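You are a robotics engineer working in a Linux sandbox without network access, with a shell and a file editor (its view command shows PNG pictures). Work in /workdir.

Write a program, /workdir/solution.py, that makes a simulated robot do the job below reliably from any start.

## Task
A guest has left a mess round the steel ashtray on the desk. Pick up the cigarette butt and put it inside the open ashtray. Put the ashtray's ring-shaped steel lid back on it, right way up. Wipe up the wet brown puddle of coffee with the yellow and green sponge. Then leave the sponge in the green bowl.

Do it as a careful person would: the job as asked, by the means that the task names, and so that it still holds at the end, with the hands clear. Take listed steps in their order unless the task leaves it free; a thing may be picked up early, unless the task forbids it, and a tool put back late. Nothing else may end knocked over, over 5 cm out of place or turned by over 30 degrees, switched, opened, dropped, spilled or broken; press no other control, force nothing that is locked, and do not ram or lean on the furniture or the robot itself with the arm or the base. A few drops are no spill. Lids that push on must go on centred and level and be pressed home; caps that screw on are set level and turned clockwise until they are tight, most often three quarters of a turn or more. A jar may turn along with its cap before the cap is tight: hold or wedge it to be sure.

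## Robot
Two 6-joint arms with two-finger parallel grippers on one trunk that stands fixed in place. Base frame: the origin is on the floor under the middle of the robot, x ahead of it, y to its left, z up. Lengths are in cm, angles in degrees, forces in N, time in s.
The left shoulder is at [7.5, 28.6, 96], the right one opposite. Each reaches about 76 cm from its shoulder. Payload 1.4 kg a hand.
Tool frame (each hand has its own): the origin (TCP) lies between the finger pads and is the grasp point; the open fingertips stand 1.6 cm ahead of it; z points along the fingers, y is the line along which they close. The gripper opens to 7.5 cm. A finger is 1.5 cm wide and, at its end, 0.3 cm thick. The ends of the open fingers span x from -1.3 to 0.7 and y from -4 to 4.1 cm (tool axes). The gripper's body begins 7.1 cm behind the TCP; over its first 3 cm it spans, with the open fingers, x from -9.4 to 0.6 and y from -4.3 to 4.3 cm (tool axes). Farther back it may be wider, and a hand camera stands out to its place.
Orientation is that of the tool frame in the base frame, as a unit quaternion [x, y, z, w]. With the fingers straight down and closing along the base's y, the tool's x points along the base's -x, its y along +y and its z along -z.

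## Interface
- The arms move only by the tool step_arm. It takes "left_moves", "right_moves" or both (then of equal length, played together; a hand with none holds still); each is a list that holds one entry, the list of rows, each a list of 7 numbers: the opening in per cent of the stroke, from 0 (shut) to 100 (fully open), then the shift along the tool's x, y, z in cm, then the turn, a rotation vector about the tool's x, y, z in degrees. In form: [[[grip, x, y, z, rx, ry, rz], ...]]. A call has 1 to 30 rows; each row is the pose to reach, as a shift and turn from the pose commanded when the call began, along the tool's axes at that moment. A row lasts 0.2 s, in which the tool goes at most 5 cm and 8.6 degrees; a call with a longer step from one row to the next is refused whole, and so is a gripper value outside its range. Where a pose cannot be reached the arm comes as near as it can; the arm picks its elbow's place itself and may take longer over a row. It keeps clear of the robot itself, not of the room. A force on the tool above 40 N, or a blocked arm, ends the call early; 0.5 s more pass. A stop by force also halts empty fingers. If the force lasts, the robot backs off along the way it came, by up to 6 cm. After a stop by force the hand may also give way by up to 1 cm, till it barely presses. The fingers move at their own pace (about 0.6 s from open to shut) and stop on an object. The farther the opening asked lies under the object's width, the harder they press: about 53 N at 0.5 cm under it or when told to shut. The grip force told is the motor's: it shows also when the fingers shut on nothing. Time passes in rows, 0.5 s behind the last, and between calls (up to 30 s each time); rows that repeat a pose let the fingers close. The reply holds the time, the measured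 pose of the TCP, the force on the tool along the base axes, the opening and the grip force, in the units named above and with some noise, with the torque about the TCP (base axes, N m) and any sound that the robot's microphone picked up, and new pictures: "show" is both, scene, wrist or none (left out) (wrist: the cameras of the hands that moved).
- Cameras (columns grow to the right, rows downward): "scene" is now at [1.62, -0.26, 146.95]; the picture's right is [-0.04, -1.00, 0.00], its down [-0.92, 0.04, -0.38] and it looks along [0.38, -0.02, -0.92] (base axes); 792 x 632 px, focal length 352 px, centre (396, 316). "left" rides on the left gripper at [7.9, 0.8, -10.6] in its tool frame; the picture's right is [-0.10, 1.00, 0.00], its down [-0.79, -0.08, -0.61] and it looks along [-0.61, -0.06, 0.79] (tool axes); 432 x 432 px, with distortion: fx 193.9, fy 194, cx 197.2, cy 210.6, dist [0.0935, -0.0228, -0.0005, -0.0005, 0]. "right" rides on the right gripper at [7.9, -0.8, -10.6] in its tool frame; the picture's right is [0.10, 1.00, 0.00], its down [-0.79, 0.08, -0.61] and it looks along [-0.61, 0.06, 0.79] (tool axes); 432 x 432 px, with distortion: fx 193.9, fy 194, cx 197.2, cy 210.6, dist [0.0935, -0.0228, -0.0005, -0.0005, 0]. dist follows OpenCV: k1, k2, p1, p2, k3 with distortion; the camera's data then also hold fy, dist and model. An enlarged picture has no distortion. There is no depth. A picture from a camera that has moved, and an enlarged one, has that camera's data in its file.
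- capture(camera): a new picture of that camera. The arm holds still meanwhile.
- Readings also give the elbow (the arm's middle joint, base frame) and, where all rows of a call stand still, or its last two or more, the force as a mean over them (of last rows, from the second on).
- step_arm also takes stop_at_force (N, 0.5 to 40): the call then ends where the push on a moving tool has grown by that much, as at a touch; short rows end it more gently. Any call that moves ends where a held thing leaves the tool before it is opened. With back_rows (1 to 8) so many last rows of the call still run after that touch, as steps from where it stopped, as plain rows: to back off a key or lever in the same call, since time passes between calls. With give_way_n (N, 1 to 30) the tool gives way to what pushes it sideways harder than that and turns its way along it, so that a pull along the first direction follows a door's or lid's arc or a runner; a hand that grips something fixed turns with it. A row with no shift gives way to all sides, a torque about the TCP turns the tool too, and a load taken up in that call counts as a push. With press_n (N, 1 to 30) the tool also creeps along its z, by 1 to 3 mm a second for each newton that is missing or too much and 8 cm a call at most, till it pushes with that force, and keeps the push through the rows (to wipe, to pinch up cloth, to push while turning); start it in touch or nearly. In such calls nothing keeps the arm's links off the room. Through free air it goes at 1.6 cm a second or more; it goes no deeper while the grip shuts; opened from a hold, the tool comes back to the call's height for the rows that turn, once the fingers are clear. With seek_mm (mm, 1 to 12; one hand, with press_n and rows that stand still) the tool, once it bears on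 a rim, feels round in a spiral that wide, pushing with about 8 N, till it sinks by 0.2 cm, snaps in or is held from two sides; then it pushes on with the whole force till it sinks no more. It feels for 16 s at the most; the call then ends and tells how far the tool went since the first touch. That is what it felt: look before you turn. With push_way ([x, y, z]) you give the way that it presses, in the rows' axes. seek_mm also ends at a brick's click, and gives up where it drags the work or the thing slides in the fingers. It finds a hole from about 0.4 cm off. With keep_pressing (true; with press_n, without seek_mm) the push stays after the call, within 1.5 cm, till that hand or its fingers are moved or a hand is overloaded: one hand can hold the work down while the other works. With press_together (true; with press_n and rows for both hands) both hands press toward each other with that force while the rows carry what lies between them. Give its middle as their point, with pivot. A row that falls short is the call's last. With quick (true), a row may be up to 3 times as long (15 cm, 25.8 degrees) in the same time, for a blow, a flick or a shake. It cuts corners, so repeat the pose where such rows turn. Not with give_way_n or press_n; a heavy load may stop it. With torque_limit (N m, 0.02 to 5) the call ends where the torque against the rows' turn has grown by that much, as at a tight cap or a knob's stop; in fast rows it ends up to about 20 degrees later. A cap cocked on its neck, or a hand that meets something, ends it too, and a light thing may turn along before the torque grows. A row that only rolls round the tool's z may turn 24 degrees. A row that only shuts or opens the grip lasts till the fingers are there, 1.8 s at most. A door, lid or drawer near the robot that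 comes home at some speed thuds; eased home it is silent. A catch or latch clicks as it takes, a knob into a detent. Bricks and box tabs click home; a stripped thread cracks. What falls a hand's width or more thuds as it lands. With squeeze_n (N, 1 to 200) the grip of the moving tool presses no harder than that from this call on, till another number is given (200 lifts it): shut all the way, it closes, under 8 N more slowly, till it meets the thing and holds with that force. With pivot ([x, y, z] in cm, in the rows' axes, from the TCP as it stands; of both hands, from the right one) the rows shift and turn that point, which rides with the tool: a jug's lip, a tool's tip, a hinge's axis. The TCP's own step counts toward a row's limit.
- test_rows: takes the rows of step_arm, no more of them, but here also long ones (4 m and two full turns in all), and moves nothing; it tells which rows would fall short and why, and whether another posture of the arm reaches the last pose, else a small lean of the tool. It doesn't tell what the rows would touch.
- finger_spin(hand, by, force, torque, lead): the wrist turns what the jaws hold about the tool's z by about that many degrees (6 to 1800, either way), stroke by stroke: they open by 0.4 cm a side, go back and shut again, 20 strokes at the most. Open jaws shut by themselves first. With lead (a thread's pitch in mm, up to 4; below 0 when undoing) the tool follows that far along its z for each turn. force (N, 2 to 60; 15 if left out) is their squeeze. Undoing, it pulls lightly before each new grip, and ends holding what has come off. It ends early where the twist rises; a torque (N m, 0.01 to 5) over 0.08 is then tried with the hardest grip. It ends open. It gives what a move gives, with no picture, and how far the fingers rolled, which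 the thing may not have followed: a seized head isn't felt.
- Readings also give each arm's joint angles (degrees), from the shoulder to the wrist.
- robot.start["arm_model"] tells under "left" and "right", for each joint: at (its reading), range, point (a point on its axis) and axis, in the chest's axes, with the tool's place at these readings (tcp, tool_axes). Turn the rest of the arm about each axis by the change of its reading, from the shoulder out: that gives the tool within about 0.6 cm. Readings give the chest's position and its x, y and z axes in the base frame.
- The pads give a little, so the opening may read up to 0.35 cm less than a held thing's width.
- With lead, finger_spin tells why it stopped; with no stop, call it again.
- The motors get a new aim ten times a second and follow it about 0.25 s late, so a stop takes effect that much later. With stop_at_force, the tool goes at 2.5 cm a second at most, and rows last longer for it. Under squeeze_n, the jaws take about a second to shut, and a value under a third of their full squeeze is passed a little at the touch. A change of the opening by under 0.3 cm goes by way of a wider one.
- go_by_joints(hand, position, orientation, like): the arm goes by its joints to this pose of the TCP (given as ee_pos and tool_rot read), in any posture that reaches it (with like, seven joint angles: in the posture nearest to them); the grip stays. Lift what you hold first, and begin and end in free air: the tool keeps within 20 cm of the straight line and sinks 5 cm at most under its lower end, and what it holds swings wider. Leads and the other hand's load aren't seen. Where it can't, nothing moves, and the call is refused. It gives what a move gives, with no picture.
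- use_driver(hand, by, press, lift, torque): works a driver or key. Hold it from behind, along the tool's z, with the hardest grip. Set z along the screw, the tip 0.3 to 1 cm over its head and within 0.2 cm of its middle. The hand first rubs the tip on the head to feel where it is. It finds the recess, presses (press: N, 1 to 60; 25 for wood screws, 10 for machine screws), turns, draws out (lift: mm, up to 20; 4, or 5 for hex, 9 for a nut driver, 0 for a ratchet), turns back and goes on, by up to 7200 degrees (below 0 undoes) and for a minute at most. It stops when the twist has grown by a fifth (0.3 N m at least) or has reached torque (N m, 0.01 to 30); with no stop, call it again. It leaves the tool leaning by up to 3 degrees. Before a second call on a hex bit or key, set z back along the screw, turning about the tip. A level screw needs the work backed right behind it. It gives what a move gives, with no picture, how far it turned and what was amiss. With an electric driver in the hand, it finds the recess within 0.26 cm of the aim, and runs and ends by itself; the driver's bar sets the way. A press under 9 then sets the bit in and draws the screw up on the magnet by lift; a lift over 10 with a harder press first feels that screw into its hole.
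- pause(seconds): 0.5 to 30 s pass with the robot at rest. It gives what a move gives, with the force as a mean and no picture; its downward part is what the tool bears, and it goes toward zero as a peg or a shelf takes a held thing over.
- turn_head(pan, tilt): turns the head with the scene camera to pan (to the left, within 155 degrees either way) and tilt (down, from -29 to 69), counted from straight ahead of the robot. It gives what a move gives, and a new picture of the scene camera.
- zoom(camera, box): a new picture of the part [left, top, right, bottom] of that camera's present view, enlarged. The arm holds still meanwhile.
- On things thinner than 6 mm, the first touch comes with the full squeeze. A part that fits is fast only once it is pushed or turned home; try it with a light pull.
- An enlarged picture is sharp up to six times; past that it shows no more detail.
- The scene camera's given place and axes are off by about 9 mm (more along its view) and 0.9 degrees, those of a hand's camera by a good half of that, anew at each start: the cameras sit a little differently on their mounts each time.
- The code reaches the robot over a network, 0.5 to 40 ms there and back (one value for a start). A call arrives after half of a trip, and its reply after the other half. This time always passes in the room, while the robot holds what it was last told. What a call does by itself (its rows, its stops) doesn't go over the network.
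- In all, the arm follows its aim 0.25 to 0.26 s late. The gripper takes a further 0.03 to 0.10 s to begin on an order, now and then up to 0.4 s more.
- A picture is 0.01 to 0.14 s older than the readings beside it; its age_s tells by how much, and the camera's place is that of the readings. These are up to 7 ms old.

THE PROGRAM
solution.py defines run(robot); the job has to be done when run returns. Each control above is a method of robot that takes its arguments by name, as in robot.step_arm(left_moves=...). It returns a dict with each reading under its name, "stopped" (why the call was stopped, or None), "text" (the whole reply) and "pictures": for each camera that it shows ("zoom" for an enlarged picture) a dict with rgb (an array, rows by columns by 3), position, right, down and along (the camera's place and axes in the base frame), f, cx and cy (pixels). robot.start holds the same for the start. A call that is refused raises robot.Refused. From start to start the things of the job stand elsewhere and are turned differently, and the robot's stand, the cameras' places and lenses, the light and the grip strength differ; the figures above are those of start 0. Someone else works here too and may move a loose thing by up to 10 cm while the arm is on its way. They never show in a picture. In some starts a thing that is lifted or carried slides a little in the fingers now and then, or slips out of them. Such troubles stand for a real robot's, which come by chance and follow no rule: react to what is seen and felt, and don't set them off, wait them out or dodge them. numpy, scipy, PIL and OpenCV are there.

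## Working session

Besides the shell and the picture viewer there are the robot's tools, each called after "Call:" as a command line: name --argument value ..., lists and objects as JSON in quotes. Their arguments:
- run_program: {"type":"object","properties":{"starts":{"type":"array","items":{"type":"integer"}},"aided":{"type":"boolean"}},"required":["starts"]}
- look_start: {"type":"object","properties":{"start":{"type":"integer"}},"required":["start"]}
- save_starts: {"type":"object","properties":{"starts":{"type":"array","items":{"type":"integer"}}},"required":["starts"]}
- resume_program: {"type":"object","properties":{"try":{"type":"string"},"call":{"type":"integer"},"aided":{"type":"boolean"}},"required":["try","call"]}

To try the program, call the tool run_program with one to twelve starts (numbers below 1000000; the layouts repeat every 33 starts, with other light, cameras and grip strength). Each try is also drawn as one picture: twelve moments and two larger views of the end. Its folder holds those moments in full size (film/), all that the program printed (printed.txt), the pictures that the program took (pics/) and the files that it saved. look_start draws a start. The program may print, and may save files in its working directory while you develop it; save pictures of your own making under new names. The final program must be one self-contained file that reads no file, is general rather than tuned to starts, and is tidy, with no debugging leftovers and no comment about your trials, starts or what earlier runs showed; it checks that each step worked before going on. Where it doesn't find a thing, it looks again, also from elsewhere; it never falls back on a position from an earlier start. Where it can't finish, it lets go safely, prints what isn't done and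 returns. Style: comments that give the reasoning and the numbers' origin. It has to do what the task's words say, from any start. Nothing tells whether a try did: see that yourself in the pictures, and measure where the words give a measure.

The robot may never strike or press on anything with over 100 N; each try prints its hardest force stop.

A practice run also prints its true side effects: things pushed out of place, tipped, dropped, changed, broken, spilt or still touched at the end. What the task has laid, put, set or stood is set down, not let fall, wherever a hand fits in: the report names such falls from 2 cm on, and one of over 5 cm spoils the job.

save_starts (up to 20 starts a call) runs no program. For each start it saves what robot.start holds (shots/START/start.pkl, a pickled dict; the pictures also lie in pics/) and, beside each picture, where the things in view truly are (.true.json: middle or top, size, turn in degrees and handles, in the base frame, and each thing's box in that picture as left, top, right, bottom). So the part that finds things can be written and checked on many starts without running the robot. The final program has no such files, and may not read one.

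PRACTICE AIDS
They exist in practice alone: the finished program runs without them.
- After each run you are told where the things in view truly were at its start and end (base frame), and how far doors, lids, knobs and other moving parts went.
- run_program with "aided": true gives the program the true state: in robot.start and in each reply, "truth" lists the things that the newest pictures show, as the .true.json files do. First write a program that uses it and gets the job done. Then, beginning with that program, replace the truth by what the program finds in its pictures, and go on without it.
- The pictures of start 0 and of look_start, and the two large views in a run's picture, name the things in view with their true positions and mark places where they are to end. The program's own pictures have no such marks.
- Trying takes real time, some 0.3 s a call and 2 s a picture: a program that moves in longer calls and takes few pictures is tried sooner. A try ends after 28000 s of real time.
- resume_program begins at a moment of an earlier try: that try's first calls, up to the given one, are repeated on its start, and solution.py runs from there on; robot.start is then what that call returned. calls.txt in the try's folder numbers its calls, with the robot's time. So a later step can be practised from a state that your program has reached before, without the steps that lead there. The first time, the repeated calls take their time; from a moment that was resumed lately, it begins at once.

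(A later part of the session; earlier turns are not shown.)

```bash
cd /workdir/dev; cat p2*.py
```

```text
# ---------------------------------------------------------------- the things' shapes
# Measured in enlarged pictures: (radius, height above the foot) in cm.

class Round:
    """A turned thing. An edge is (profile, outer, reach): where the profile's outer or inner
    contour shows, up to so many degrees round from the side that faces the camera."""

    def __init__(self, radius, height, edges):
        self.radius, self.height, self.edges = radius, height, edges
        self.body = np.array([radius * heading(a) + z * UP for a in range(0, 360, 15) for z in (0, height)])

    def outline(self, eye):
        """Points and tangents of the edges seen from the eye, in the thing's own frame."""
        points, tangents = [], []
        for profile, outer, reach in self.edges:
            angles = np.arange(-177.5, 180, 5)
            angles = np.radians(angles[abs(angles) <= reach])
            profile = np.array(profile)
            slope = (profile[:, 0] - norm(eye[:2]) * np.cos(angles)[:, None]) / np.maximum(eye[2] - profile[:, 1], 0.1)
            r, z = profile[np.argmax(slope if outer else -slope, axis=1)].T
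            angles += np.arctan2(eye[1], eye[0])
            points.append(np.c_[r * np.cos(angles), r * np.sin(angles), z])
            tangents.append(np.c_[-np.sin(angles), np.cos(angles), 0 * z])
        return np.vstack(points), np.vstack(tangents)


class Block:
    """The sponge: a block with rounded corners, long along x. Its outline is that of the green layer."""

    def __init__(self, length, width, height, corner, layer):
        self.length, self.width, self.height, self.layer = length, width, height, layer
        core = np.array([length / 2 - corner, width / 2 - corner, 0])
        self.radius = norm(core) + corner
        rim = [(core * np.sign(heading(a)), heading(a)) for a in range(15, 360, 30)]
        for s in np.linspace(-1, 1, 16):
            rim += [(core * [s, side, 0], np.array([0, side, 0])) for side in (-1, 1)]
            rim += [(core * [side, s, 0], np.array([side, 0, 0])) for side in (-1, 1)]
        self.normals = np.array([n for _, n in rim])
        self.rim = np.array([p for p, _ in rim]) + corner * self.normals
        self.body = np.vstack([self.rim[::2], self.rim[::2] + height * UP])

    def outline(self, eye):
        facing = ((eye - self.rim) * self.normals).sum(axis=1) > 0
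        return self.rim + np.outer(self.height - self.layer * facing, UP), np.cross(UP, self.normals)


LID = Round(5.05, 1.5, [([(5.05, 0.02), (4.96, 0.9), (4.0, 1.42)], True, 180),
                        ([(4.09, 1.39)], True, 130),
                        ([(4.34, 1.0)], True, 80),
                        ([(2.13, 1.53), (2.09, 1.18), (1.96, 0.84)], False, 180)])
UPTURNED = Round(5.05, 1.5, [([(5.03, 1.48)], True, 180),    # the lid, after it has fallen on its top
                             ([(4.96, 0.6), (4.0, 0.08)], True, 60),
                             ([(2.13, -0.03), (2.09, 0.32), (1.96, 0.66)], False, 180)])
ASHTRAY = Round(4.65, 3.4, [([(4.54, 3.4)], True, 180),
                            ([(3.2, 0.05), (3.82, 0.46), (4.4, 0.91), (4.6, 1.21), (4.68, 1.97)], True, 85)])
BOWL = Round(5.75, 7.0, [([(5.74, 6.98)], True, 180),
                         ([(5.36, 6.96)], True, 180),
                         ([(3.2, 0.05), (4.2, 0.62), (4.76, 1.22), (5.48, 3.67), (5.74, 6.82)], True, 85)])
SPONGE = Block(9.4, 6.3, 3.3, 0.8, 0.6)
BUTT = Round(1.6, 0.7, [])
PUDDLE = Round(6.0, 0.0, [])


class Thing:
    """A shape at a place: the middle of its foot, and its axes."""

    def __init__(self, shape, foot, axes=np.eye(3), score=0.0):
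        self.shape, self.foot, self.axes, self.score = shape, np.array(foot, float), axes, score

    @property
    def tilt(self):
        return np.degrees(np.arccos(min(1, self.axes[2, 2])))

    @property
    def yaw(self):
        return yaw_of(self.axes[:, 0])

    @property
    def body(self):
        return self.foot + self.shape.body @ self.axes.T

    @property
    def crown(self):
        """The middle of its top, which pictures fix better than its foot."""
        return self.foot + self.shape.height * self.axes[:, 2]

    @property
    def top(self):
        return self.body[:, 2].max()

    def moved(self, shift, axes=np.eye(3)):
        """The thing turned about the origin, then shifted: takes it out of a frame at that pose."""
        return Thing(self.shape, shift + axes @ self.foot, axes @ self.axes, self.score)

    def relative_to(self, position, axes):
        return self.moved(-axes.T @ position, axes.T)


def apart(thing, other):
    return norm((thing.foot - other.foot)[:2])


# ---------------------------------------------------------------- pictures

class View:
    """An enlarged (so undistorted) picture with its camera."""

    def __init__(self, picture, origin, axes, white):
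        self.rgb, self.origin, self.axes, self.white = picture["rgb"], origin, axes, white
        self.matrix = np.array([[picture["f"], 0, picture["cx"]], [0, picture["f"], picture["cy"]], [0, 0, 1]]) @ axes.T
        self.hidden = np.zeros(self.rgb.shape[:2], np.uint8)

    def pixels(self, points):
        image = (points - self.origin) @ self.matrix.T
        return image[..., :2] / np.maximum(image[..., 2:], 0.5)

    def rays(self, pixels):
        return np.c_[pixels, np.ones(len(pixels))] @ np.linalg.inv(self.matrix).T

    def on_plane(self, pixels, z):
        rays = self.rays(pixels)
        return self.origin + rays * (z - self.origin[2]) / np.minimum(rays[:, 2:], -1e-3)

    def sample(self, image, points):
        """The image's values where these points show; 0 outside the picture."""
        return ndimage.map_coordinates(image, self.pixels(points).T[::-1], order=0)

    def hide(self, points):
        """Leaves out what lies behind this convex body."""
        cv2.fillConvexPoly(self.hidden, cv2.convexHull(self.pixels(points).round().astype(np.int32)), 1)

    def colours(self):
        """Log red, and log red/green and green/blue against the desk's: free of light and cast."""
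        red, green, blue = np.log(cv2.GaussianBlur(self.rgb.astype(np.float32), (0, 0), 0.8) + 4).transpose(2, 0, 1)
        return red, red - green - self.white[0], green - blue - self.white[1]

    def balance(self, points):
        """Takes the desk's colour from these points, most of which must show bare desk."""
        seen = self.sample(1 - self.hidden, points) > 0
        self.white += [np.median(self.sample(c, points[seen])) for c in self.colours()[1:]]

    def edges(self, shape):
        """Thin, sharp edges as vectors at twice their angle, so that either contrast counts alike.

        Steel mirrors the room and the arm casts shadows, but such slopes are broad: they are taken off.
        """
        if shape is SPONGE:
            image, faint = cv2.GaussianBlur(np.clip(self.colours()[1], -0.45, -0.05), (0, 0), 1.0), 0.015
        else:
            image, faint = cv2.GaussianBlur(np.log(self.rgb.mean(axis=2) + 15), (0, 0), 1.0), 0.008
        gx, gy = (cv2.Sobel(image.astype(np.float32), cv2.CV_32F, i, 1 - i) / 8 for i in (1, 0))
        slope = np.hypot(gx, gy) + 1e-9
        nx, ny = gx / slope, gy / slope
        v, u = np.indices(slope.shape, dtype=np.float32)

        def beside(d):
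            return sum(cv2.remap(g, u + d * nx, v + d * ny, cv2.INTER_LINEAR) * n for g, n in ((gx, nx), (gy, ny)))

        sharp = np.maximum(slope - np.maximum(beside(3) + beside(-3), 0) / 2, 0)
        sharp *= (slope >= beside(1)) & (slope >= beside(-1)) & (cv2.dilate(self.hidden, np.ones((7, 7))) == 0)
        weight = sharp ** 2 / (sharp ** 2 + faint ** 2)
        return np.dstack([weight * (nx * nx - ny * ny), weight * 2 * nx * ny])


def smoothed(edges, blur):
    """Blurred so that a full edge still counts 1 on its crest, and a bundle of reflections no more."""
    field = cv2.GaussianBlur(edges, (0, 0), blur) * np.float32(2.5 * blur)
    return field / np.maximum(norm(field), 1)[..., None]


def doubled(normals):
    x, y = np.moveaxis(normals / norm(normals)[..., None], -1, 0)
    return np.stack([x * x - y * y, 2 * x * y], axis=-1)


def outline_normals(view, points, tangents):
    along = view.pixels(points + 0.05 * tangents) - view.pixels(points)
    return along[..., ::-1] * [1, -1] / np.maximum(norm(along), 1e-9)[..., None]


def fit(view, guess, across, depth, tilt, seed):
    """The pose near the guess at which the thing's outline lies best on the picture's edges.

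    across and depth (cm, to the line of sight) and tilt (degrees) tell how unsure the guess is.
    Many random poses are improved side by side on ever less blurred edges. The score is the
    share of the visible outline that lies on an edge.
    """
    edges, random = view.edges(guess.shape), np.random.default_rng(seed)
    sight = levelling((view.origin - guess.foot) / norm(view.origin - guess.foot))
    spread = np.array([across, across, depth, tilt, tilt, max(tilt, 3) if guess.shape is SPONGE else 0.01])

    def posed(x):
        return Thing(guess.shape, guess.foot + x[:3] @ sight, guess.axes @ turn(x[3:]))

    def pixels(poses):
        matrices = (view.matrix @ guess.axes @ turn(poses[:, 3:])).astype(np.float32)
        shifts = ((guess.foot + poses[:, :3] @ sight - view.origin) @ view.matrix.T).astype(np.float32)
        image = (matrices.reshape(-1, 3) @ points.T.astype(np.float32)).reshape(len(poses), 3, -1) + shifts[:, :, None]
        return image[:, 0] / image[:, 2], image[:, 1] / image[:, 2]

    def scores(poses):
        match = cv2.remap(field, *pixels(poses), cv2.INTER_LINEAR).reshape(len(poses), -1) @ doubled(normals).ravel()
        return match / visible - 0.004 * ((poses / spread) ** 2).sum(axis=1)

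    poses, best = random.normal(size=(20000, 6)) * spread, np.zeros(6)
    for blur, keep in ((4, 200), (2.5, 80), (1.6, 25), (1.1, 6), (1.1, 3)):
        thing = posed(best)
        points, tangents = guess.shape.outline(thing.axes.T @ (view.origin - thing.foot))
        placed = thing.foot + points @ thing.axes.T
        normals = outline_normals(view, placed, tangents @ thing.axes.T)
        visible = max(view.sample(1 - view.hidden, placed).sum(), len(points) / 3)
        # Steps are scaled so that each moves the outline by about the blur, whichever way it goes.
        nudged = np.stack(pixels(best + 0.05 * np.r_[np.zeros((1, 6)), np.eye(6)]), axis=-1)
        effect = ((nudged[1:] - nudged[0]) * normals).sum(axis=-1) / 0.05
        scale = np.linalg.cholesky(np.linalg.inv(effect @ effect.T / len(points) / blur ** 2 + np.diag(spread ** -2.0)))
        field = smoothed(edges, blur)
        poses = poses[np.argsort(-scores(poses))[:keep]]
        for step in (0.8, 0.6, 0.5, 0.4, 0.3, 0.2, 0.15):
            variants = poses[:, None] + step * random.normal(size=(keep, 2400 // keep, 6)) @ scale.T
            variants[:, 0] = poses
            marks = scores(variants.reshape(-1, 6)).reshape(keep, -1)
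            poses = variants[np.arange(keep), marks.argmax(axis=1)]
        best = poses[marks.max(axis=1).argmax()]
    thing = posed(best)
    thing.score = marks.max()
    return thing


def likely_places(view, shape, grid):
    """The three places of the grid where an upright round thing's outline matches best."""
    field, marks = smoothed(view.edges(shape), 1.3), np.zeros(grid.shape[:2])
    for rows in np.array_split(np.arange(grid.shape[0]), 4):
        for columns in np.array_split(np.arange(grid.shape[1]), 8):
            feet = grid[np.ix_(rows, columns)].reshape(-1, 3)
            points, tangents = shape.outline(view.origin - feet.mean(axis=0))
            ways = doubled(outline_normals(view, feet.mean(axis=0) + points, tangents))
            found = cv2.remap(field, view.pixels(feet[:, None] + points).astype(np.float32), None, cv2.INTER_LINEAR)
            marks[np.ix_(rows, columns)] = (found * ways).sum(axis=2).mean(axis=1).reshape(len(rows), -1)
    peaks = np.argwhere(marks == ndimage.maximum_filter(marks, 25))
    return sorted((Thing(shape, grid[i, j], score=marks[i, j]) for i, j in peaks), key=lambda t: -t.score)[:3]


class Patch:
    """A connected part of a mask, laid on a level plane."""

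    def __init__(self, view, mask, z):
        self.mask = mask
        contour = cv2.findContours(mask.astype(np.uint8), cv2.RETR_EXTERNAL, cv2.CHAIN_APPROX_NONE)[0][0][:, 0]
        self.border = view.on_plane(contour, z)
        flat = self.border[:, :2].astype(np.float32)
        self.area = cv2.contourArea(flat)
        middle, sides, angle = cv2.minAreaRect(flat)
        self.middle, self.length, self.width = at_height(middle, z), max(sides), min(sides)
        self.yaw = angle + (90 if sides[1] > sides[0] else 0)


def patches(view, mask, z, least=12):
    count, labels, stats, _ = cv2.connectedComponentsWithStats((mask & (view.hidden == 0)).astype(np.uint8))
    return [Patch(view, labels == i, z) for i in range(1, count) if stats[i, cv2.CC_STAT_AREA] >= least]


# Colours as (log red/green, log green/blue) against the desk: the butt's filter (0.35, 0.7) and as
# bright as the desk, coffee (0.5, 0.8) and half as bright, the sponge's green (-0.6, 0.4) and yellow
# (0.1, 0.8), the bowl (-0.2, 0.05). The limits below lie about halfway between them.

def find_butts(view, desk, shade=0.25):
    """Butts lying on a plane at that height, the likeliest first: an orange filter with a white end.

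    shade is the log of how much darker than the desk a shadow may make them.
    """
    red, warm, yellow = view.colours()
    z, found = desk + BUTT.height / 2, []
    orange = patches(view, (warm > 0.2) & (yellow > 0.35) & (red > np.log(40) - shade), z)
    for puddle in [patch for patch in orange if patch.area > 6]:    # in the coffee, it stands out by being brighter
        orange += patches(view, ndimage.binary_erosion(puddle.mask) & (red > np.median(red[puddle.mask]) + 0.35), z)
    for patch in orange:
        if not (0.9 < patch.length < 3.6 and 0.25 < patch.width < 1.6):
            continue
        around = patch.middle + 2.5 * np.array([heading(a) for a in range(0, 360, 10)])
        lit = view.sample(red * (view.hidden == 0), around)
        brightness = np.percentile(red[patch.mask], 70) - np.median(lit[lit > 0]) if lit.any() else 0
        blue = red - warm - yellow
        ends = [view.sample(blue, patch.middle + np.outer(np.linspace(1.1, 1.7, 7), heading(patch.yaw + a))).max()
                for a in (0, 180)]
        yaw = patch.yaw + 180 * np.argmax(ends)
        note('   butt?', patch.middle, patch.length, patch.width, brightness, np.array(ends), np.median(warm[patch.mask]), np.median(yellow[patch.mask]))
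        if brightness > -shade:
            score = min(brightness, 0) + min(np.ptp(ends), 0.3) - 0.3 * abs(patch.length - 2)
            # The filter is 2 cm of the 3.2, so the middle lies a little towards the white end.
            found.append(Thing(BUTT, at_height(patch.middle + 0.3 * heading(yaw), desk), turn(yaw * UP), score))
    return sorted(found, key=lambda t: -t.score)


def find_sponges(view, desk):
    """Rough places of a sponge whose foot is at that height, from its green top."""
    _, warm, yellow = view.colours()
    green = ndimage.binary_opening((warm < -0.33) & (yellow > 0.18), iterations=2)
    found = sorted(patches(view, green, desk + SPONGE.height - SPONGE.layer / 2), key=lambda p: -p.area)
    return [Thing(SPONGE, at_height(p.middle, desk), turn(p.yaw * UP), p.area) for p in found if 8 < p.area < 120]


def find_puddles(view, desk):
    """Wet coffee, the largest patch first. It is dark, while a dry stain is only a little darker than the desk."""
    red, warm, yellow = view.colours()
    found = []
    for patch in patches(view, (warm > 0.13) & (yellow > 0.15), desk):
        around = ndimage.binary_dilation(patch.mask, iterations=8) & ~patch.mask
        darkness = np.median(red[around]) - np.median(red[patch.mask])
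        if 4 < patch.area < 300:
            note('   puddle?', patch.middle, patch.area, darkness, np.median(warm[patch.mask]))
        if 4 < patch.area < 300 and darkness > 0.3 and np.median(warm[patch.mask]) > 0.28:
            found.append(patch)
    return sorted(found, key=lambda patch: -patch.area)


class Camera:
    """A camera, whose given place can be corrected."""

    def __init__(self, robot, name):
        self.robot, self.name = robot, name
        self.whole = robot.start["pictures"][name]
        self.white = np.zeros(2, np.float32)
        self.shift = np.zeros(3)    # where it sees a thing, less where the head's camera does

    @staticmethod
    def given_pose(picture):
        axes = np.array([picture[key] for key in ("right", "down", "along")]).T
        return np.array(picture["position"]), Rotation.from_matrix(axes).as_matrix()

    def enlarge(self, points, origin, axes):
        """A picture of the part of the view from this pose that holds the points."""
        pixels = View(self.whole, origin, axes, self.white).pixels(points)
        size = np.array(self.whole["rgb"].shape[1::-1])
        low, high = np.clip(pixels.min(axis=0), 0, size), np.clip(pixels.max(axis=0), 0, size)
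        half = size * np.clip(((high - low) / size).max(), 1 / 6, 1) / 2
        middle = np.clip((low + high) / 2, half, size - half)
        box = np.r_[middle - half, middle + half].round().astype(int).tolist()
        return self.robot.zoom(camera=self.name, box=box)["pictures"]["zoom"]

    def measure(self, guess, across, depth, tilt, behind=()):
        """The thing near the guess, from a close-up; None if it is not there."""
        view = self.look(surroundings(guess.body, 0.5 + 2 * across))
        for thing in behind:
            view.hide(thing.body)
        if guess.shape is BUTT:
            found = find_butts(view, guess.foot[2], self.shade)
            return next((thing for thing in found if apart(thing, guess) < 1 + 3 * across), None)
        # A wide search may end on a reflection, so it is made twice.
        fits = [fit(view, guess, across, depth, tilt, seed) for seed in range(2 if across > 1 else 1)]
        best = max(fits, key=lambda t: t.score)
        if guess.shape in self.other_side:
            other = fit(view, Thing(self.other_side[guess.shape], best.foot, best.axes), 0.5, 1, 4, 0)
            note('   side', best.shape is LID, best.score, other.score)
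            # The underside has fewer edges and so fits more easily: it must win by a margin.
            best = max(best, other, key=lambda t: t.score - 0.06 * (t.shape is UPTURNED))
        show(view, best, guess, (across, depth, tilt))
        return best if best.score > self.least_score else None

    def slid_to(self, thing, z, upright=True):
        """The thing with its foot at a known height, its top staying on the same line of sight."""
        axes = levelling(thing.axes[:, 2]) @ thing.axes if upright else thing.axes
        rise, ray = thing.shape.height * axes[:, 2], thing.crown - self.origin
        crown = self.origin + ray * (z + rise[2] - self.origin[2]) / ray[2]
        return Thing(thing.shape, crown - rise, axes, thing.score)


def surroundings(points, margin):
    return (np.atleast_2d(points)[:, None] + margin * np.r_[np.eye(3), -np.eye(3)]).reshape(-1, 3)


class HeadCamera(Camera):
    """Sees the whole desk; its frame is the one in which the things are kept."""
    least_score, shade = 0.45, 0.3
    other_side = {}    # from so far off, the lid looks much the same either way up

    def __init__(self, robot):
        super().__init__(robot, "scene")
        self.advance = 0.0    # how far along its view it truly lies from its given place

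    def point(self, pan, tilt):
        self.whole = self.robot.turn_head(pan=pan, tilt=tilt)["pictures"]["scene"]

    def pose(self, picture):
        origin, axes = self.given_pose(picture)
        return origin + self.advance * axes[:, 2], axes

    @property
    def origin(self):
        return self.pose(self.whole)[0]

    def look(self, points):
        picture = self.enlarge(points, *self.pose(self.whole))
        return View(picture, *self.pose(picture), self.white)


# In the tool's frame, with y counted outward from the pad: the point of a finger that shows as
# its tip to the hand's camera, and bodies that enclose the finger's point and its root.
FINGER_TIP = np.array([0.45, 0.18, 1.6])
FINGER_POINT = np.array([[0.55, -0.05, 1.7], [0.55, 0.45, 1.7], [-0.5, -0.05, 1.7], [0.7, 0.95, -0.6],
                         [0.7, -0.05, -7.1], [-5.5, -0.05, -7.1]])
FINGER_ROOT = np.array([[0.7, 0.95, -0.6], [0.7, 3.0, -5.0], [0.7, 3.0, -7.1], [0.7, 0, -7.1], [-5.5, 0, -7.1]])
PALM = np.array([[x, y, z] for x in (-9.4, -4.4, 0.6) for y in (-5.5, 0, 5.5) for z in (-7.1, -10)])


def finger(points, width, side):
    return (points + [0, width / 2, 0]) * [1, side, 1]


class HandCamera(Camera):
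    """Sees things in its arm's own frame: where the readings would have to be to meet them."""
    least_score, shade = 0.38, 1.2    # the hand shadows what it looks at
    other_side = {LID: UPTURNED, UPTURNED: LID}

    def __init__(self, robot, arm):
        super().__init__(robot, arm.name)
        self.arm = arm
        (position, axes), (origin, sight) = arm.read_pose(), self.given_pose(self.whole)
        self.given_mount = self.mount = (axes.T @ (origin - position), axes.T @ sight)
        self.calibrated = False
        self.tips_seen = {}    # by opening and side

    @property
    def origin(self):
        return self.arm.position + self.arm.axes @ self.mount[0]

    def look(self, points):
        position, axes = self.arm.position, self.arm.axes
        picture = self.enlarge(points, self.origin, axes @ self.mount[1])
        view = View(picture, self.origin, axes @ self.mount[1], self.white)
        if self.calibrated:
            fingers = [finger(part, self.arm.width, side) for part in (FINGER_POINT, FINGER_ROOT) for side in (-1, 1)]
            for part in fingers + [PALM]:
                view.hide(position + part @ axes.T)
        return view

    def sight_tips(self):
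        """Notes each fingertip (tool frame) that shows clearly, with the ray to it (camera frame)."""
        position, axes = self.arm.position, self.arm.axes
        tips = np.array([finger(FINGER_TIP, self.arm.width, side) for side in (-1, 1)])
        view = self.look(surroundings(position + tips @ axes.T, 2.4))
        grey = cv2.GaussianBlur(view.rgb.mean(axis=2), (0, 0), 0.7)
        scale = norm(np.subtract(*view.pixels(position + tips @ axes.T))) / norm(tips[0] - tips[1])
        for tip, (u, v) in zip(tips, view.pixels(position + tips @ axes.T).astype(int)):
            reach = int(2.2 * scale)    # over four times the mount's usual error; the finger comes from below
            left, top = max(u - reach, 0), max(v - reach, 0)
            window = grey[top:v + reach * 3 // 2, left:u + reach]
            dark, light = np.percentile(window, 1), np.median(window[:reach])
            labels, _ = ndimage.label(ndimage.binary_opening(window < dark + 0.4 * (light - dark), np.ones((5, 5))))
            if light < 2 * dark or not labels[-1].any():
                continue
            rows, columns = np.nonzero(labels == np.bincount(labels[-1][labels[-1] > 0]).argmax())
            end, point = rows < rows.min() + 0.15 * scale, rows < rows.min() + 0.5 * scale
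            note('   tip', rows.min(), point.sum() / scale ** 2, dark, light)
            # The last 0.5 cm of a finger cover about 0.2 square cm; more or less is something behind it.
            if rows.min() > 0 and 0.14 < point.sum() / scale ** 2 < 0.3:
                ray = view.axes.T @ view.rays([[left + columns[end].mean(), top + rows.min() - 0.5]])[0]
                self.tips_seen[self.arm.opening, tip[1] > 0] = tip, ray
        return view

    def calibrate(self, desk):
        """Finds where the camera sits, from the fingertips at two openings against the desk."""
        for opening in (STROKE, 4.0):
            self.arm.grip(opening)
            view = self.sight_tips()
        if len(self.tips_seen) < 3:    # two fix its place, a third checks them
            return
        tips, rays = np.array(list(self.tips_seen.values())).transpose(1, 0, 2)
        self.tips_seen = {}

        def mount(x):
            return self.given_mount[0] + x[:3], self.given_mount[1] @ turn(x[3:])

        def misfit(x):
            origin, axes = mount(x)
            seen = (tips - origin) @ axes
            # A tip is seen to about 0.002 rad; the mount is off by about 0.5 cm and 0.5 degrees.
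            return np.r_[(seen[:, :2] / seen[:, 2:] - rays[:, :2]).ravel() / 0.002, x / 0.5]

        result = least_squares(misfit, np.zeros(6))
        note('mount', self.name, result.x, result.fun[:-6])
        if abs(result.fun).max() < 5:
            self.mount, self.calibrated = mount(result.x), True
            view.balance(view.on_plane(np.mgrid[10:430:10, 10:170:10].reshape(2, -1).T, desk))
```

```bash
cd /workdir/dev; cat p3*.py
```

```text
# ---------------------------------------------------------------- a hand at work

DESK = 75.0    # a standard desk's height; each hand corrects it for itself by sight and touch
# The camera's housing and bracket round its given place, in the tool's frame.
CAMERA_BODY = np.array([[8.7 + x, y, -11.6 + z] for x in (-4, -1.4, 1.4) for y in (-2.2, 2.2) for z in (-1.4, 1.4)])
TIPS = FINGER_TIP * [1, 0, 1]    # midway between the fingers' lowest corners


def gaps(points, things, hollow=None):
    """How near the points come to each of the things, taken as upright cylinders; one shape may be hollow."""
    found = [np.inf]
    for thing in things:
        outside = norm((points - thing.foot)[:, :2]) - thing.shape.radius
        found.append(np.maximum(abs(outside) if thing.shape is hollow else outside, points[:, 2] - thing.top).min())
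    return np.array(found)


class Hand(Arm):
    """An arm with its camera and what it holds. Things that it is given are in the head camera's frame."""

    def __init__(self, robot, name):
        super().__init__(robot, name)
        self.camera = HandCamera(robot, self)
        self.load = None              # the held thing, in the tool's frame
        self.gape = STROKE            # the opening with which the fingers went round it
        self.doubted = np.zeros(3)    # a shift of the camera's that has been seen only once
        self.parked = False

    @property
    def held(self):
        return self.load.moved(self.position, self.axes)

    @property
    def tips(self):
        return self.position + self.axes @ TIPS

    def parts(self, opening):
        """Points on the outside of the hand and its load, in the tool's frame."""
        steps = np.linspace(0, 1, 6)[:, None, None]
        plate = (FINGER_TIP + steps * (np.r_[FINGER_POINT, FINGER_ROOT] - FINGER_TIP)).reshape(-1, 3)
        between = np.linspace(finger(FINGER_TIP, opening, -1), finger(FINGER_TIP, opening, 1), 9)
        return np.vstack([finger(plate, opening, -1), finger(plate, opening, 1), between, PALM, CAMERA_BODY]
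                         + ([self.load.body] if self.load else []))

    def strain(self, position, axes):
        return super().strain(position + self.camera.shift, axes)

    def cost(self, position, axes, opening, things, hollow=None):
        """How awkward a pose is for the arm, and how near it brings the hand to the things."""
        strain = self.strain(position, axes)
        if strain == np.inf:
            return strain
        room = np.r_[gaps(position + self.parts(opening) @ axes.T, things, hollow),
                     (position + CAMERA_BODY @ axes.T)[:, 2].min() - DESK]
        return strain + (np.maximum(0, 2 - room) ** 2).sum()

    def play(self, path, rest=2, **options):
        super().play(path, rest, **options)
        if self.load and not self.has_hold:
            raise Trouble("the held thing slipped out")

    def travel(self, position, axes, things, pace=2.5):
        """Goes there, or stays above it, just high enough for the hand and its load to clear the things.

        The room kept, 2.5 cm aside and 1.8 cm above, covers the soft arm's sway and sag.
        """
        self.parked = False
        start, here, there = self.position, self.joints(*self.read_pose()), self.joints_for(position, axes)
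        parts, heights = self.parts(max(self.width, self.opening)), []
        for s in np.linspace(0, 1, 20):
            place = at_height(start + s * (position - start), 0)
            frame = self.sag_at(place) @ self.pose_of(here + s * (there - here))[1]
            points = place + parts @ frame.T - self.camera.shift
            floor = np.full(len(points), DESK)
            for thing in things:
                over = norm((points - thing.foot)[:, :2]) < thing.shape.radius + 2.5
                floor[over] = np.maximum(floor[over], thing.top)
            heights.append((floor + 1.8 - points[:, 2]).max())
        if start[2] < max(heights):
            self.move(at_height(start, max(heights)), pace=1.5)
        self.move(at_height(position, max(*heights, position[2])), axes, pace)
        if max(heights[-1], position[2]) < max(heights) - 0.3:
            self.move(at_height(position, max(heights[-1], position[2])), axes, pace=1.5)

    def free_spots(self, things, enough):
        """Places on this hand's side of the desk by their room for the hand; given enough, the outer ones first."""
        def room(spot):
            return min(enough, gaps(spot - np.outer([0, 6, 12], heading(self.azimuth(spot))), things).min())

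        spots = [np.array([x, self.side * y, DESK]) for y in (38, 45, 31, 24, 17) for x in (49, 55)]    # in easy reach
        return sorted(spots, key=room, reverse=True)

    def park(self, things):
        """Gets out of the head camera's sight: beside the trunk, or with a load, low over the desk's side."""
        if self.load:
            spot = self.free_spots(things, 4)[0]    # about half the hand's width
            self.travel(*self.carrying(spot + self.camera.shift + 3 * UP, self.azimuth(spot)), things)
        elif not self.parked:
            yaw = 35 if self.side > 0 else -20
            if self.position[2] < DESK + 12:
                self.move(at_height(self.position, DESK + 13), pace=1.5)
            self.move(at_height(self.base + 18 * heading(yaw), DESK + 23), tool_axes(yaw, 0), pace=4)
            self.parked = True

    def put_down(self, things):
        """Sets the load on a free place, best near the desk's middle, where either hand reaches it."""
        def cost(spot):
            room = min(10, gaps(spot[None], things).min())
            return self.cost(*self.carrying(spot, self.azimuth(spot)), self.gape, things) + abs(spot[1]) / 30 - room / 8

        spot = min((np.array([x, y, DESK]) for x in (42, 46, 50) for y in range(-39, 40, 3)), key=cost)
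        position, axes = self.carrying(spot + self.camera.shift, self.azimuth(spot))
        self.travel(position + 3 * UP, axes, things)
        self.lower(position - 2 * UP, axes)
        self.move(self.position + 0.2 * UP)    # else the pressing fingers would drop onto the desk as they open
        self.release()
        self.move(self.position + 4 * UP, pace=1)

    def recover(self):
        """After a mishap: keeps a load that it still has, else opens."""
        self.reading = self.robot.pause(seconds=1)
        if not (self.load and self.has_hold):
            self.release()

    def calibrate(self, things):
        """Holds the fingers over bare desk to find the camera's place."""
        for spot in self.free_spots(things, 10)[:5]:
            if self.camera.calibrated:
                return
            yaw = self.azimuth(spot)
            self.travel(spot - 10 * heading(yaw) + 13 * UP, tool_axes(yaw, 10), things)
            self.camera.calibrate(DESK)
        if not self.camera.calibrated:
            raise Trouble(f"the {self.name} camera does not see its fingertips")

    def approach(self, position, axes, opening, things):
        """Comes to a place over a thing, ready to look at it and to take it."""
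        self.calibrate(things)
        self.opening = self.gape = opening
        self.travel(position + self.camera.shift, axes, things)

    def sight(self, thing, unsure, level=False):
        """Measures a thing at rest, and learns from it how far the arm's frame is off; with level, also its sag."""
        for unsure in (unsure, unsure + 0.8):
            found = self.camera.measure(thing.moved(self.camera.shift), unsure, unsure, 1.2 + 1.5 * unsure,
                                        [self.held] if self.load else [])
            if found:
                break
        else:
            raise Trouble("a thing is no longer where it was seen")
        fix = levelling(thing.axes[:, 2]).T @ levelling(found.axes[:, 2]) if level else np.eye(3)
        found, swing = found.moved(self.position - fix @ self.position, fix), turn(self.azimuth(self.position) * UP)
        shift, sag = found.crown - thing.crown, swing.T @ fix @ swing @ self.sag
        note('sight', found.foot, 'shift', shift, 'sag', turn_of(sag))
        # The shift changes by up to 2 cm across the desk. More means that the thing has been moved,
        # unless it comes out the same after the head has looked anew.
        if min(norm(shift - self.camera.shift), 2 * norm(shift - self.doubted)) > 2.5 or norm(turn_of(sag)) > 10:
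            self.doubted = shift
            raise Trouble("a thing seems to have been moved")
        self.camera.shift, self.sag = shift, sag
        return found

    def take(self, thing, opening, squeeze, least, most):
        """Shuts the fingers on the thing, which must then hold them so far apart."""
        self.grip(opening, squeeze)
        note('take', self.width, self.position, self.force)
        if not (self.has_hold and least < self.width < most):
            raise Trouble("the fingers did not get hold")
        self.load = thing.relative_to(self.position, self.axes)

    def release(self):
        self.load, self.opening = None, self.gape
        self.play([], rest=6)

    def check_load(self):
        """Measures how the held thing sits in the fingers now."""
        found = self.camera.measure(self.held, 0.5, 0.5, 4)
        if found is None:
            raise Trouble("the held thing has shifted")
        self.load = found.relative_to(self.position, self.axes)
        note('load', self.load.foot, self.load.axes[:, 2], self.width)

    def carrying(self, foot, yaw, pitch=0):
        """The pose that holds the load with its foot here, level or pitched up, the hand heading this way."""
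        axes = levelling(self.held.axes[:, 2]) @ self.axes
        axes = turn(yaw * UP) @ turn([0, -pitch, 0]) @ turn((90 - yaw_of(axes[:, 1])) * UP) @ axes
        return foot - axes @ self.load.foot, axes
```

```bash
cd /workdir/dev; sed -n 1,330p p4*.py
```

```text
# ---------------------------------------------------------------- the desk

# The part of the desk that the arms reach, in steps of about a pixel of the head's picture.
GRID = np.mgrid[27:80:0.35, -50:48:0.35, DESK:DESK + 1].transpose(1, 2, 3, 0)[:, :, 0]
SEAT = 2.55    # the seated lid's foot over the ashtray's: its skirt reaches 0.85 cm below the rim
LEVEL = 3.5    # degrees; a lid that has caught on the rim stands at 6 or more


class Desk:
    """Where the things are, in the head camera's frame."""

    def __init__(self, robot):
        self.head = HeadCamera(robot)
        self.hands = [Hand(robot, name) for name in ("left", "right")]
        self.things = {}       # by shape, as the newest survey found them
        self.last_seen = {}    # from the surveys before it: the hands must also keep clear of what is hidden now
        self.spill = None      # points of the puddle as it was before any wiping
        self.fresh = False     # whether the hands have done nothing since the last survey

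    def __getitem__(self, shape):
        if shape not in self.things:
            raise Trouble("a thing was not found")
        return self.things[shape]

    def holder(self, shape):
        return next((hand for hand in self.hands if hand.load and hand.load.shape is shape), None)

    def without(self, *shapes):
        """All that lies on the desk but these."""
        known = {**self.last_seen, **self.things}
        return [thing for shape, thing in known.items() if shape not in shapes and not self.holder(shape)]

    def empty_hands(self, but=()):
        """Sets down on the desk what the hands hold."""
        for hand in self.hands:
            if hand.load and hand.load.shape not in but:
                self.fresh = False
                hand.put_down(self.without())
                hand.park(self.without())

    def lookouts(self):
        """Cameras to search with, each brought into place when its turn comes."""
        for tilt in (55, 62):
            self.head.point(0, tilt)
            yield self.head
        if any(hand.load for hand in self.hands):    # an arm that waits over the desk may be in the way
            self.empty_hands()
            yield self.head
        for hand in self.hands[::-1]:
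            for x, y, yaw in ((36, 15, 0), (50, 36, -60)):
                hand.travel(np.array([x, hand.side * y, DESK + 18]), tool_axes(hand.side * yaw, 0), self.without())
                yield hand.camera
            hand.park(self.without())

    def survey(self, needed):
        """Finds all things anew, looking on from elsewhere while a needed one is missing."""
        def complete():
            return all(shape in self.things or self.holder(shape) for shape in needed)

        if self.fresh and complete():
            return
        for hand, other in (self.hands, self.hands[::-1]):
            hand.park(self.without())
            if not hand.camera.calibrated:    # most of a shift is the head camera's error, which the hands share
                hand.camera.shift = at_height(other.camera.shift, 0)
        self.last_seen.update(self.things)
        self.things = {shape: thing for shape, thing in self.things.items() if shape is PUDDLE}
        for camera in self.lookouts():
            self.search(camera, needed)
            if complete():
                break
        for hand in self.hands:
            if not hand.load:
                hand.park(self.without())

    def search(self, camera, needed):
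        """Adds what this camera finds."""
        wide = camera.look(GRID.reshape(-1, 3))
        wide.balance(GRID[40:110:4, 40:-40:4].reshape(-1, 3))
        found = {}
        # An ashtray's outline also fits the lid, so the lid is found first and its place then ruled out.
        for shape in (BOWL, LID, ASHTRAY, SPONGE) + (BUTT,) * (BUTT in needed):
            if shape not in self.things and not self.holder(shape):
                taken = [t for s, t in {**self.things, **found}.items() if s in (BOWL, LID, ASHTRAY)]
                thing = self.find(camera, wide, shape, taken)
                if thing:
                    found[shape] = thing
        heights = [found[shape].foot[2] for shape in (LID, ASHTRAY, BOWL) if shape in found]
        if camera is self.head and not camera.advance and heights:
            # The things' known sizes tell how far off the desk is, and so where the camera sits along its view.
            camera.advance = (DESK - np.mean(heights[:2])) / wide.axes[2, 2]
            note('advance', camera.advance)
            return self.search(camera, needed)
        for shape, thing in found.items():    # the bowl keeps its tilt, as it may stand on a cloth's edge
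            self.things[shape] = camera.slid_to(thing, DESK, upright=shape is not BOWL)
        if LID in found:
            self.place_lid(camera, found[LID], self.things.get(ASHTRAY) or self.last_seen.get(ASHTRAY))
        if BUTT in found and ASHTRAY in self.things:
            if apart(camera.slid_to(found[BUTT], DESK + ASHTRAY.height), self[ASHTRAY]) < ASHTRAY.radius + 0.3:
                self.things[BUTT] = Thing(BUTT, self[ASHTRAY].foot)    # it shows through the opening
        if PUDDLE not in self.things:
            self.find_puddle(camera, wide)

    @staticmethod
    def find(camera, wide, shape, taken):
        """Guesses from the wide picture, checked in close-ups: first as level, then as tipped."""
        if shape in (BUTT, SPONGE):
            guesses = (find_butts if shape is BUTT else find_sponges)(wide, DESK)[:3]
        else:
            guesses = [guess for guess in likely_places(wide, shape, GRID) if all(apart(guess, t) > 6 for t in taken)]
        best = None
        for across, tilt in ((0.5, 3), (1.5, 12)):
            for guess in guesses:
                found = camera.measure(guess, across, 2, tilt)
                if found and (shape is BUTT or found.score > 0.62):
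                    return found
                if found and found.score > (best.score if best else 0.5):    # other things score up to 0.45
                    best = found
        return best or (Thing(SPONGE, guesses[0].foot, guesses[0].axes) if shape is SPONGE and guesses else None)

    def place_lid(self, camera, lid, ashtray):
        """A lid at the ashtray may sit on it, or lean on it, and hide it."""
        seated = camera.slid_to(lid, DESK + SEAT)
        if lid.tilt < LEVEL:
            if ASHTRAY not in self.things and ashtray and (apart(seated, ashtray) < 2 or lid.foot[2] > DESK + 0.8):
                self.things[LID], self.things[ASHTRAY] = seated, Thing(ASHTRAY, at_height(seated.foot, DESK))
        elif ashtray and apart(seated, ashtray) < LID.radius + ASHTRAY.radius + 1:
            lid = camera.measure(lid, 0.4, 1, 4) or lid
            # Tipped away from the ashtray by over 15 degrees, it reaches the desk; else it has caught on the rim.
            leans = lid.tilt > 15 and (seated.foot - ashtray.foot)[:2] @ lid.axes[:2, 2] > 0
            rise = LID.radius * np.sin(np.radians(lid.tilt)) if leans else SEAT + 0.5
            self.things[LID] = camera.slid_to(lid, DESK + rise, upright=False)
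            peeping = leans and camera.measure(ashtray, 0.8, 0.05, 0.3, [self[LID]])
            self.things[ASHTRAY] = camera.slid_to(peeping, DESK) if peeping else ashtray

    def find_puddle(self, camera, wide):
        puddle = next((patch for patch in find_puddles(wide, DESK) if norm(GRID - patch.middle).min() < 1), None)
        if puddle:
            view = camera.look(surroundings(puddle.border, 5))
            near = GRID[norm(GRID - puddle.middle) < puddle.length / 2 + 5]
            self.spill = np.vstack([puddle.middle, near[self.tint(view, near) > 0.4]])
            self.things[PUDDLE] = Thing(PUDDLE, puddle.middle)

    def tint(self, view, points):
        """Log red/blue of the desk at these points; nan where a thing hides it."""
        for thing in self.without(PUDDLE):
            view.hide(surroundings(thing.body, 0.8))
        for hand in self.hands:
            if hand.load:
                view.hide(surroundings(hand.held.body - hand.camera.shift, 2.5))
        _, warm, yellow = view.colours()
        tint = view.sample(cv2.GaussianBlur(warm + yellow, (0, 0), 4), points)
        return np.where(view.sample(1 - view.hidden, points), tint, np.nan)

    def coffee_left(self):
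        """Points of the puddle's place that are still browner than the desk round it, and drops near it."""
        near = GRID[norm(GRID - self[PUDDLE].foot) < 14]
        distance = norm(near[:, None] - self.spill).min(axis=1)
        tint = self.tint(self.head.look(surroundings(self.spill, 6)), near)
        tint -= np.nanmedian(tint[(distance > 1) & (distance < 3)])
        note('film', np.nanpercentile(tint[distance == 0], [5, 50, 95, 100]) * 100, np.nanpercentile(tint[(distance > 1) & (distance < 6)], [0, 5, 95, 100]) * 100)
        # Shadows and grain vary the clean desk's tint by up to 0.03.
        return near[(tint > np.where(distance < 1, 0.04, 0.25)) & (distance < 6)]


# ---------------------------------------------------------------- the steps

# Poses are chosen by cost. Each term is scaled so that 1 weighs like passing a thing at only 1 cm.
RELAY = 40    # the cost of a grasp after which the thing must be put down for the other hand


def cheapest(options):
    """Of tuples that begin with a cost, the one that costs least."""
    return min(options, key=lambda option: option[0], default=(np.inf,))


def choose(options):
    cost, *choice = cheapest(options)
    note('cost', cost)
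    if cost == np.inf:
        raise OutOfReach("no pose of the hand will do")
    return choice


def ways_to_hold(hand, feet, things, pitches=(0,)):
    """Headings and pitches with which the hand's load can have its foot at each of these places."""
    for aside in range(-60, 61, 10):
        for pitch in pitches:
            yaw = hand.azimuth(feet[0]) + aside
            cost = max(hand.cost(*hand.carrying(foot, yaw, pitch), hand.width, things) for foot in feet)
            yield cost + (aside / 60) ** 2 + (pitch / 12) ** 2, yaw, pitch


class Step:
    """A part of the job: needs lists the things to find for it, act() does it, is_done() checks it."""
    hopeless = False    # whether another go would do more harm than good

    def __init__(self, desk):
        self.desk = desk


class BinButt(Step):
    name, needs = "the butt is not in the ashtray", (BUTT, ASHTRAY)

    def is_done(self):
        return not self.desk.holder(BUTT) and apart(self.desk[BUTT], self.desk[ASHTRAY]) < 1

    def ways_in(self, hand):
        """Ways to bring the fingertips down to the ashtray's floor."""
        floor = self.desk[ASHTRAY].foot
        for aside in (-30, -15, 0, 15, 30):
            for lean in range(0, 55, 5):
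                axes = tool_axes(hand.azimuth(floor) + aside, lean)
                cost = hand.cost(floor + UP - axes @ TIPS, axes, 1, self.desk.without(BUTT, PUDDLE), ASHTRAY)
                cost += hand.strain(floor + 6 * UP - axes @ TIPS, axes)
                yield cost + (aside / 60) ** 2 + (lean / 60) ** 2, axes

    def grasps(self):
        """Ways to pinch the butt. A little askew will do, as it swings round between the fingers."""
        butt, things = self.desk[BUTT], self.desk.without(BUTT, PUDDLE)
        for hand in self.desk.hands:
            later = min(cheapest(self.ways_in(hand))[0], RELAY)
            for askew, flip, lean, opening in product(range(-24, 25, 12), (0, 180), range(0, 45, 5), (3.2, 2.2, 1.5)):
                yaw = butt.yaw + askew + flip
                axes = tool_axes(yaw, lean)
                if gaps(butt.foot + np.outer([-0.5, 0.5], opening * axes[:, 1]), things).min() < 0:
                    continue    # a finger would come down in or on another thing
                aside = wrap(yaw - hand.azimuth(butt.foot))
                dislike = (askew / 25) ** 2 + (lean / 30) ** 2 + (aside / 200) ** 2 - opening / 2
                yield hand.cost(butt.foot - axes @ TIPS, axes, opening, things) + later + dislike, hand, axes, opening

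    def pick(self):
        butt = self.desk[BUTT]
        hand, axes, opening = choose(self.grasps())
        note('plan butt', hand.name, opening, hand.joints_for(butt.foot - axes @ TIPS, axes))
        hand.approach(butt.foot + 6 * UP - axes @ TIPS, axes, opening, self.desk.without())
        seen = hand.sight(butt, 1.2)
        hand.move(seen.foot + 3 * UP - axes @ TIPS, axes, pace=1)
        seen, height = hand.sight(butt, 0.7), 1.6
        for _ in range(4):
            position = seen.foot - axes @ TIPS
            hand.move(position + height * UP, axes, pace=0.6)
            if not hand.lower(position - 2.5 * UP, axes):
                raise Trouble("the fingers did not meet the desk")
            # The butt is too small to tell its distance, but the touch has told the desk's height.
            hand.camera.shift[2] = hand.tips[2] - butt.foot[2]
            seen, height = hand.sight(butt, 0.7), 1.0
            off = seen.foot - hand.tips
            note('butt off', off, off @ axes[:, 1], wrap(seen.yaw - yaw_of(axes[:, 1]) - 90, 180))
            if abs(wrap(seen.yaw - yaw_of(axes[:, 1]), 180)) < 50:
                raise Trouble("the butt has been turned")
            if norm(off) < 0.7:
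                hand.take(seen, 0, 14, 0.3, 1.6)    # a light pinch; it is 0.8 cm thick
                return hand
            hand.move(hand.position + 1.5 * UP, axes, pace=0.6)
        raise Trouble("the fingers did not get round the butt")

    def act(self):
        hand, ashtray = self.desk.holder(BUTT) or self.pick(), self.desk[ASHTRAY]
        axes, = choose(self.ways_in(hand))
        hand.travel(ashtray.foot + hand.camera.shift + 6.5 * UP - axes @ TIPS, axes, self.desk.without())
        seen = hand.sight(ashtray, 1.2, level=True)
        hand.move(seen.foot + 4.5 * UP - axes @ TIPS, axes, pace=1)
        seen = hand.sight(ashtray, 0.4)
        position = seen.foot - axes @ hand.load.foot
        position[2] = seen.foot[2] + 0.6 - (hand.load.body @ axes.T)[:, 2].min()
        hand.move(position + UP, axes, pace=0.8)
        hand.lower(position, axes)
        hand.release()
        hand.move(position + 5 * UP, axes, pace=1.5)


class PutLidOn(Step):
    name, needs = "the lid is not on the ashtray", (LID, ASHTRAY)
    RING = 3.5          # the radius midway across the ring, which is 3.1 cm wide
    SQUEEZE = 20        # ample for its weight; the ring tapers, so a harder grip flings it farther if it slips
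    HOVER = 0.8         # the gap over the rim while centring: thrice the error of its measured height
    upturned = False    # whether a hand has just seen it lie on its top
    placed = False      # whether a hand that saw it right way up has set it on the ashtray

    def is_done(self):
        note('lid on?', *(self.desk[LID].foot - self.desk[ASHTRAY].foot, self.desk[LID].tilt) if self.placed else ())
        return self.placed and apart(self.desk[LID], self.desk[ASHTRAY]) < 1 and self.desk[LID].tilt < LEVEL

    @staticmethod
    def headings(hand, grasp, lean, opening, lid, things):
        for aside in range(-90, 91, 15):
            axes = levelling(lid.axes[:, 2]).T @ tool_axes(hand.azimuth(lid.foot) - grasp[1] + aside, lean)
            position = lid.foot - axes @ grasp
            cost = hand.cost(position, axes, opening, things, ASHTRAY) + hand.strain(position + 5 * UP, axes)
            yield cost + (aside / 90) ** 2, axes

    def grasps(self):
        """Ways to pinch the ring, one finger in its hole, at a lean that also serves over the ashtray.

        Opened by 5.8 cm, that finger is in the middle of the hole; 4.4 cm get past a rim that lies under it.
        The lid had best stick out towards the robot's middle, where the head can see it, and at
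        leans over 35 degrees the hand's camera sees it nearly edge on. Upturned, the edge of its hole
        is so low that only steep fingers get a hold of it.
        """
        desk = self.desk
        seated = desk[ASHTRAY].moved(SEAT * UP)
        round_lid, round_ashtray = desk.without(LID, BUTT, PUDDLE), desk.without(LID, ASHTRAY, BUTT, PUDDLE)
        for hand, side, lean in product(desk.hands, (-1, 1), range(20, 48, 3)):
            grasp = TIPS + [0, self.RING * side, 0]
            later, _ = cheapest(self.headings(hand, grasp, lean, 5.8, seated, round_ashtray))
            later = lean if self.upturned else min(later, RELAY)
            dislike = (lean / 60) ** 2 + (max(0, lean - 35) / 12) ** 2 + (side == hand.side)
            for opening in (5.8, 4.4):
                now, axes = cheapest(self.headings(hand, grasp, lean, opening, desk[LID], round_lid))
                yield now + later + dislike - opening / 3, hand, grasp, axes, opening

    def pick(self):
        lid = self.desk[LID]
        hand, grasp, axes, opening = choose(self.grasps())
        note('plan lid', hand.name, grasp, hand.joints_for(lid.foot - axes @ grasp, axes))
        hand.approach(lid.foot + 6 * UP - axes @ grasp, axes, opening, self.desk.without())
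        for height, unsure in ((3, 1.2), (2, 0.4)):
            seen = hand.sight(lid, unsure, level=True)
            position = seen.foot - axes @ grasp
            hand.move(position + height * lid.axes[:, 2], axes, pace=0.8)
        known, self.upturned = self.upturned, seen.shape is UPTURNED
        if self.upturned and not known:
            raise Trouble("the lid is upside down")
        hand.settle(position + 2 * lid.axes[:, 2], axes, 0.3)
        hand.move(position + 0.8 * lid.axes[:, 2], axes, pace=0.6)
        hand.lower(position + 0.15 * lid.axes[:, 2], axes, step=0.2)
        seen = hand.sight(lid, 0.4)
```

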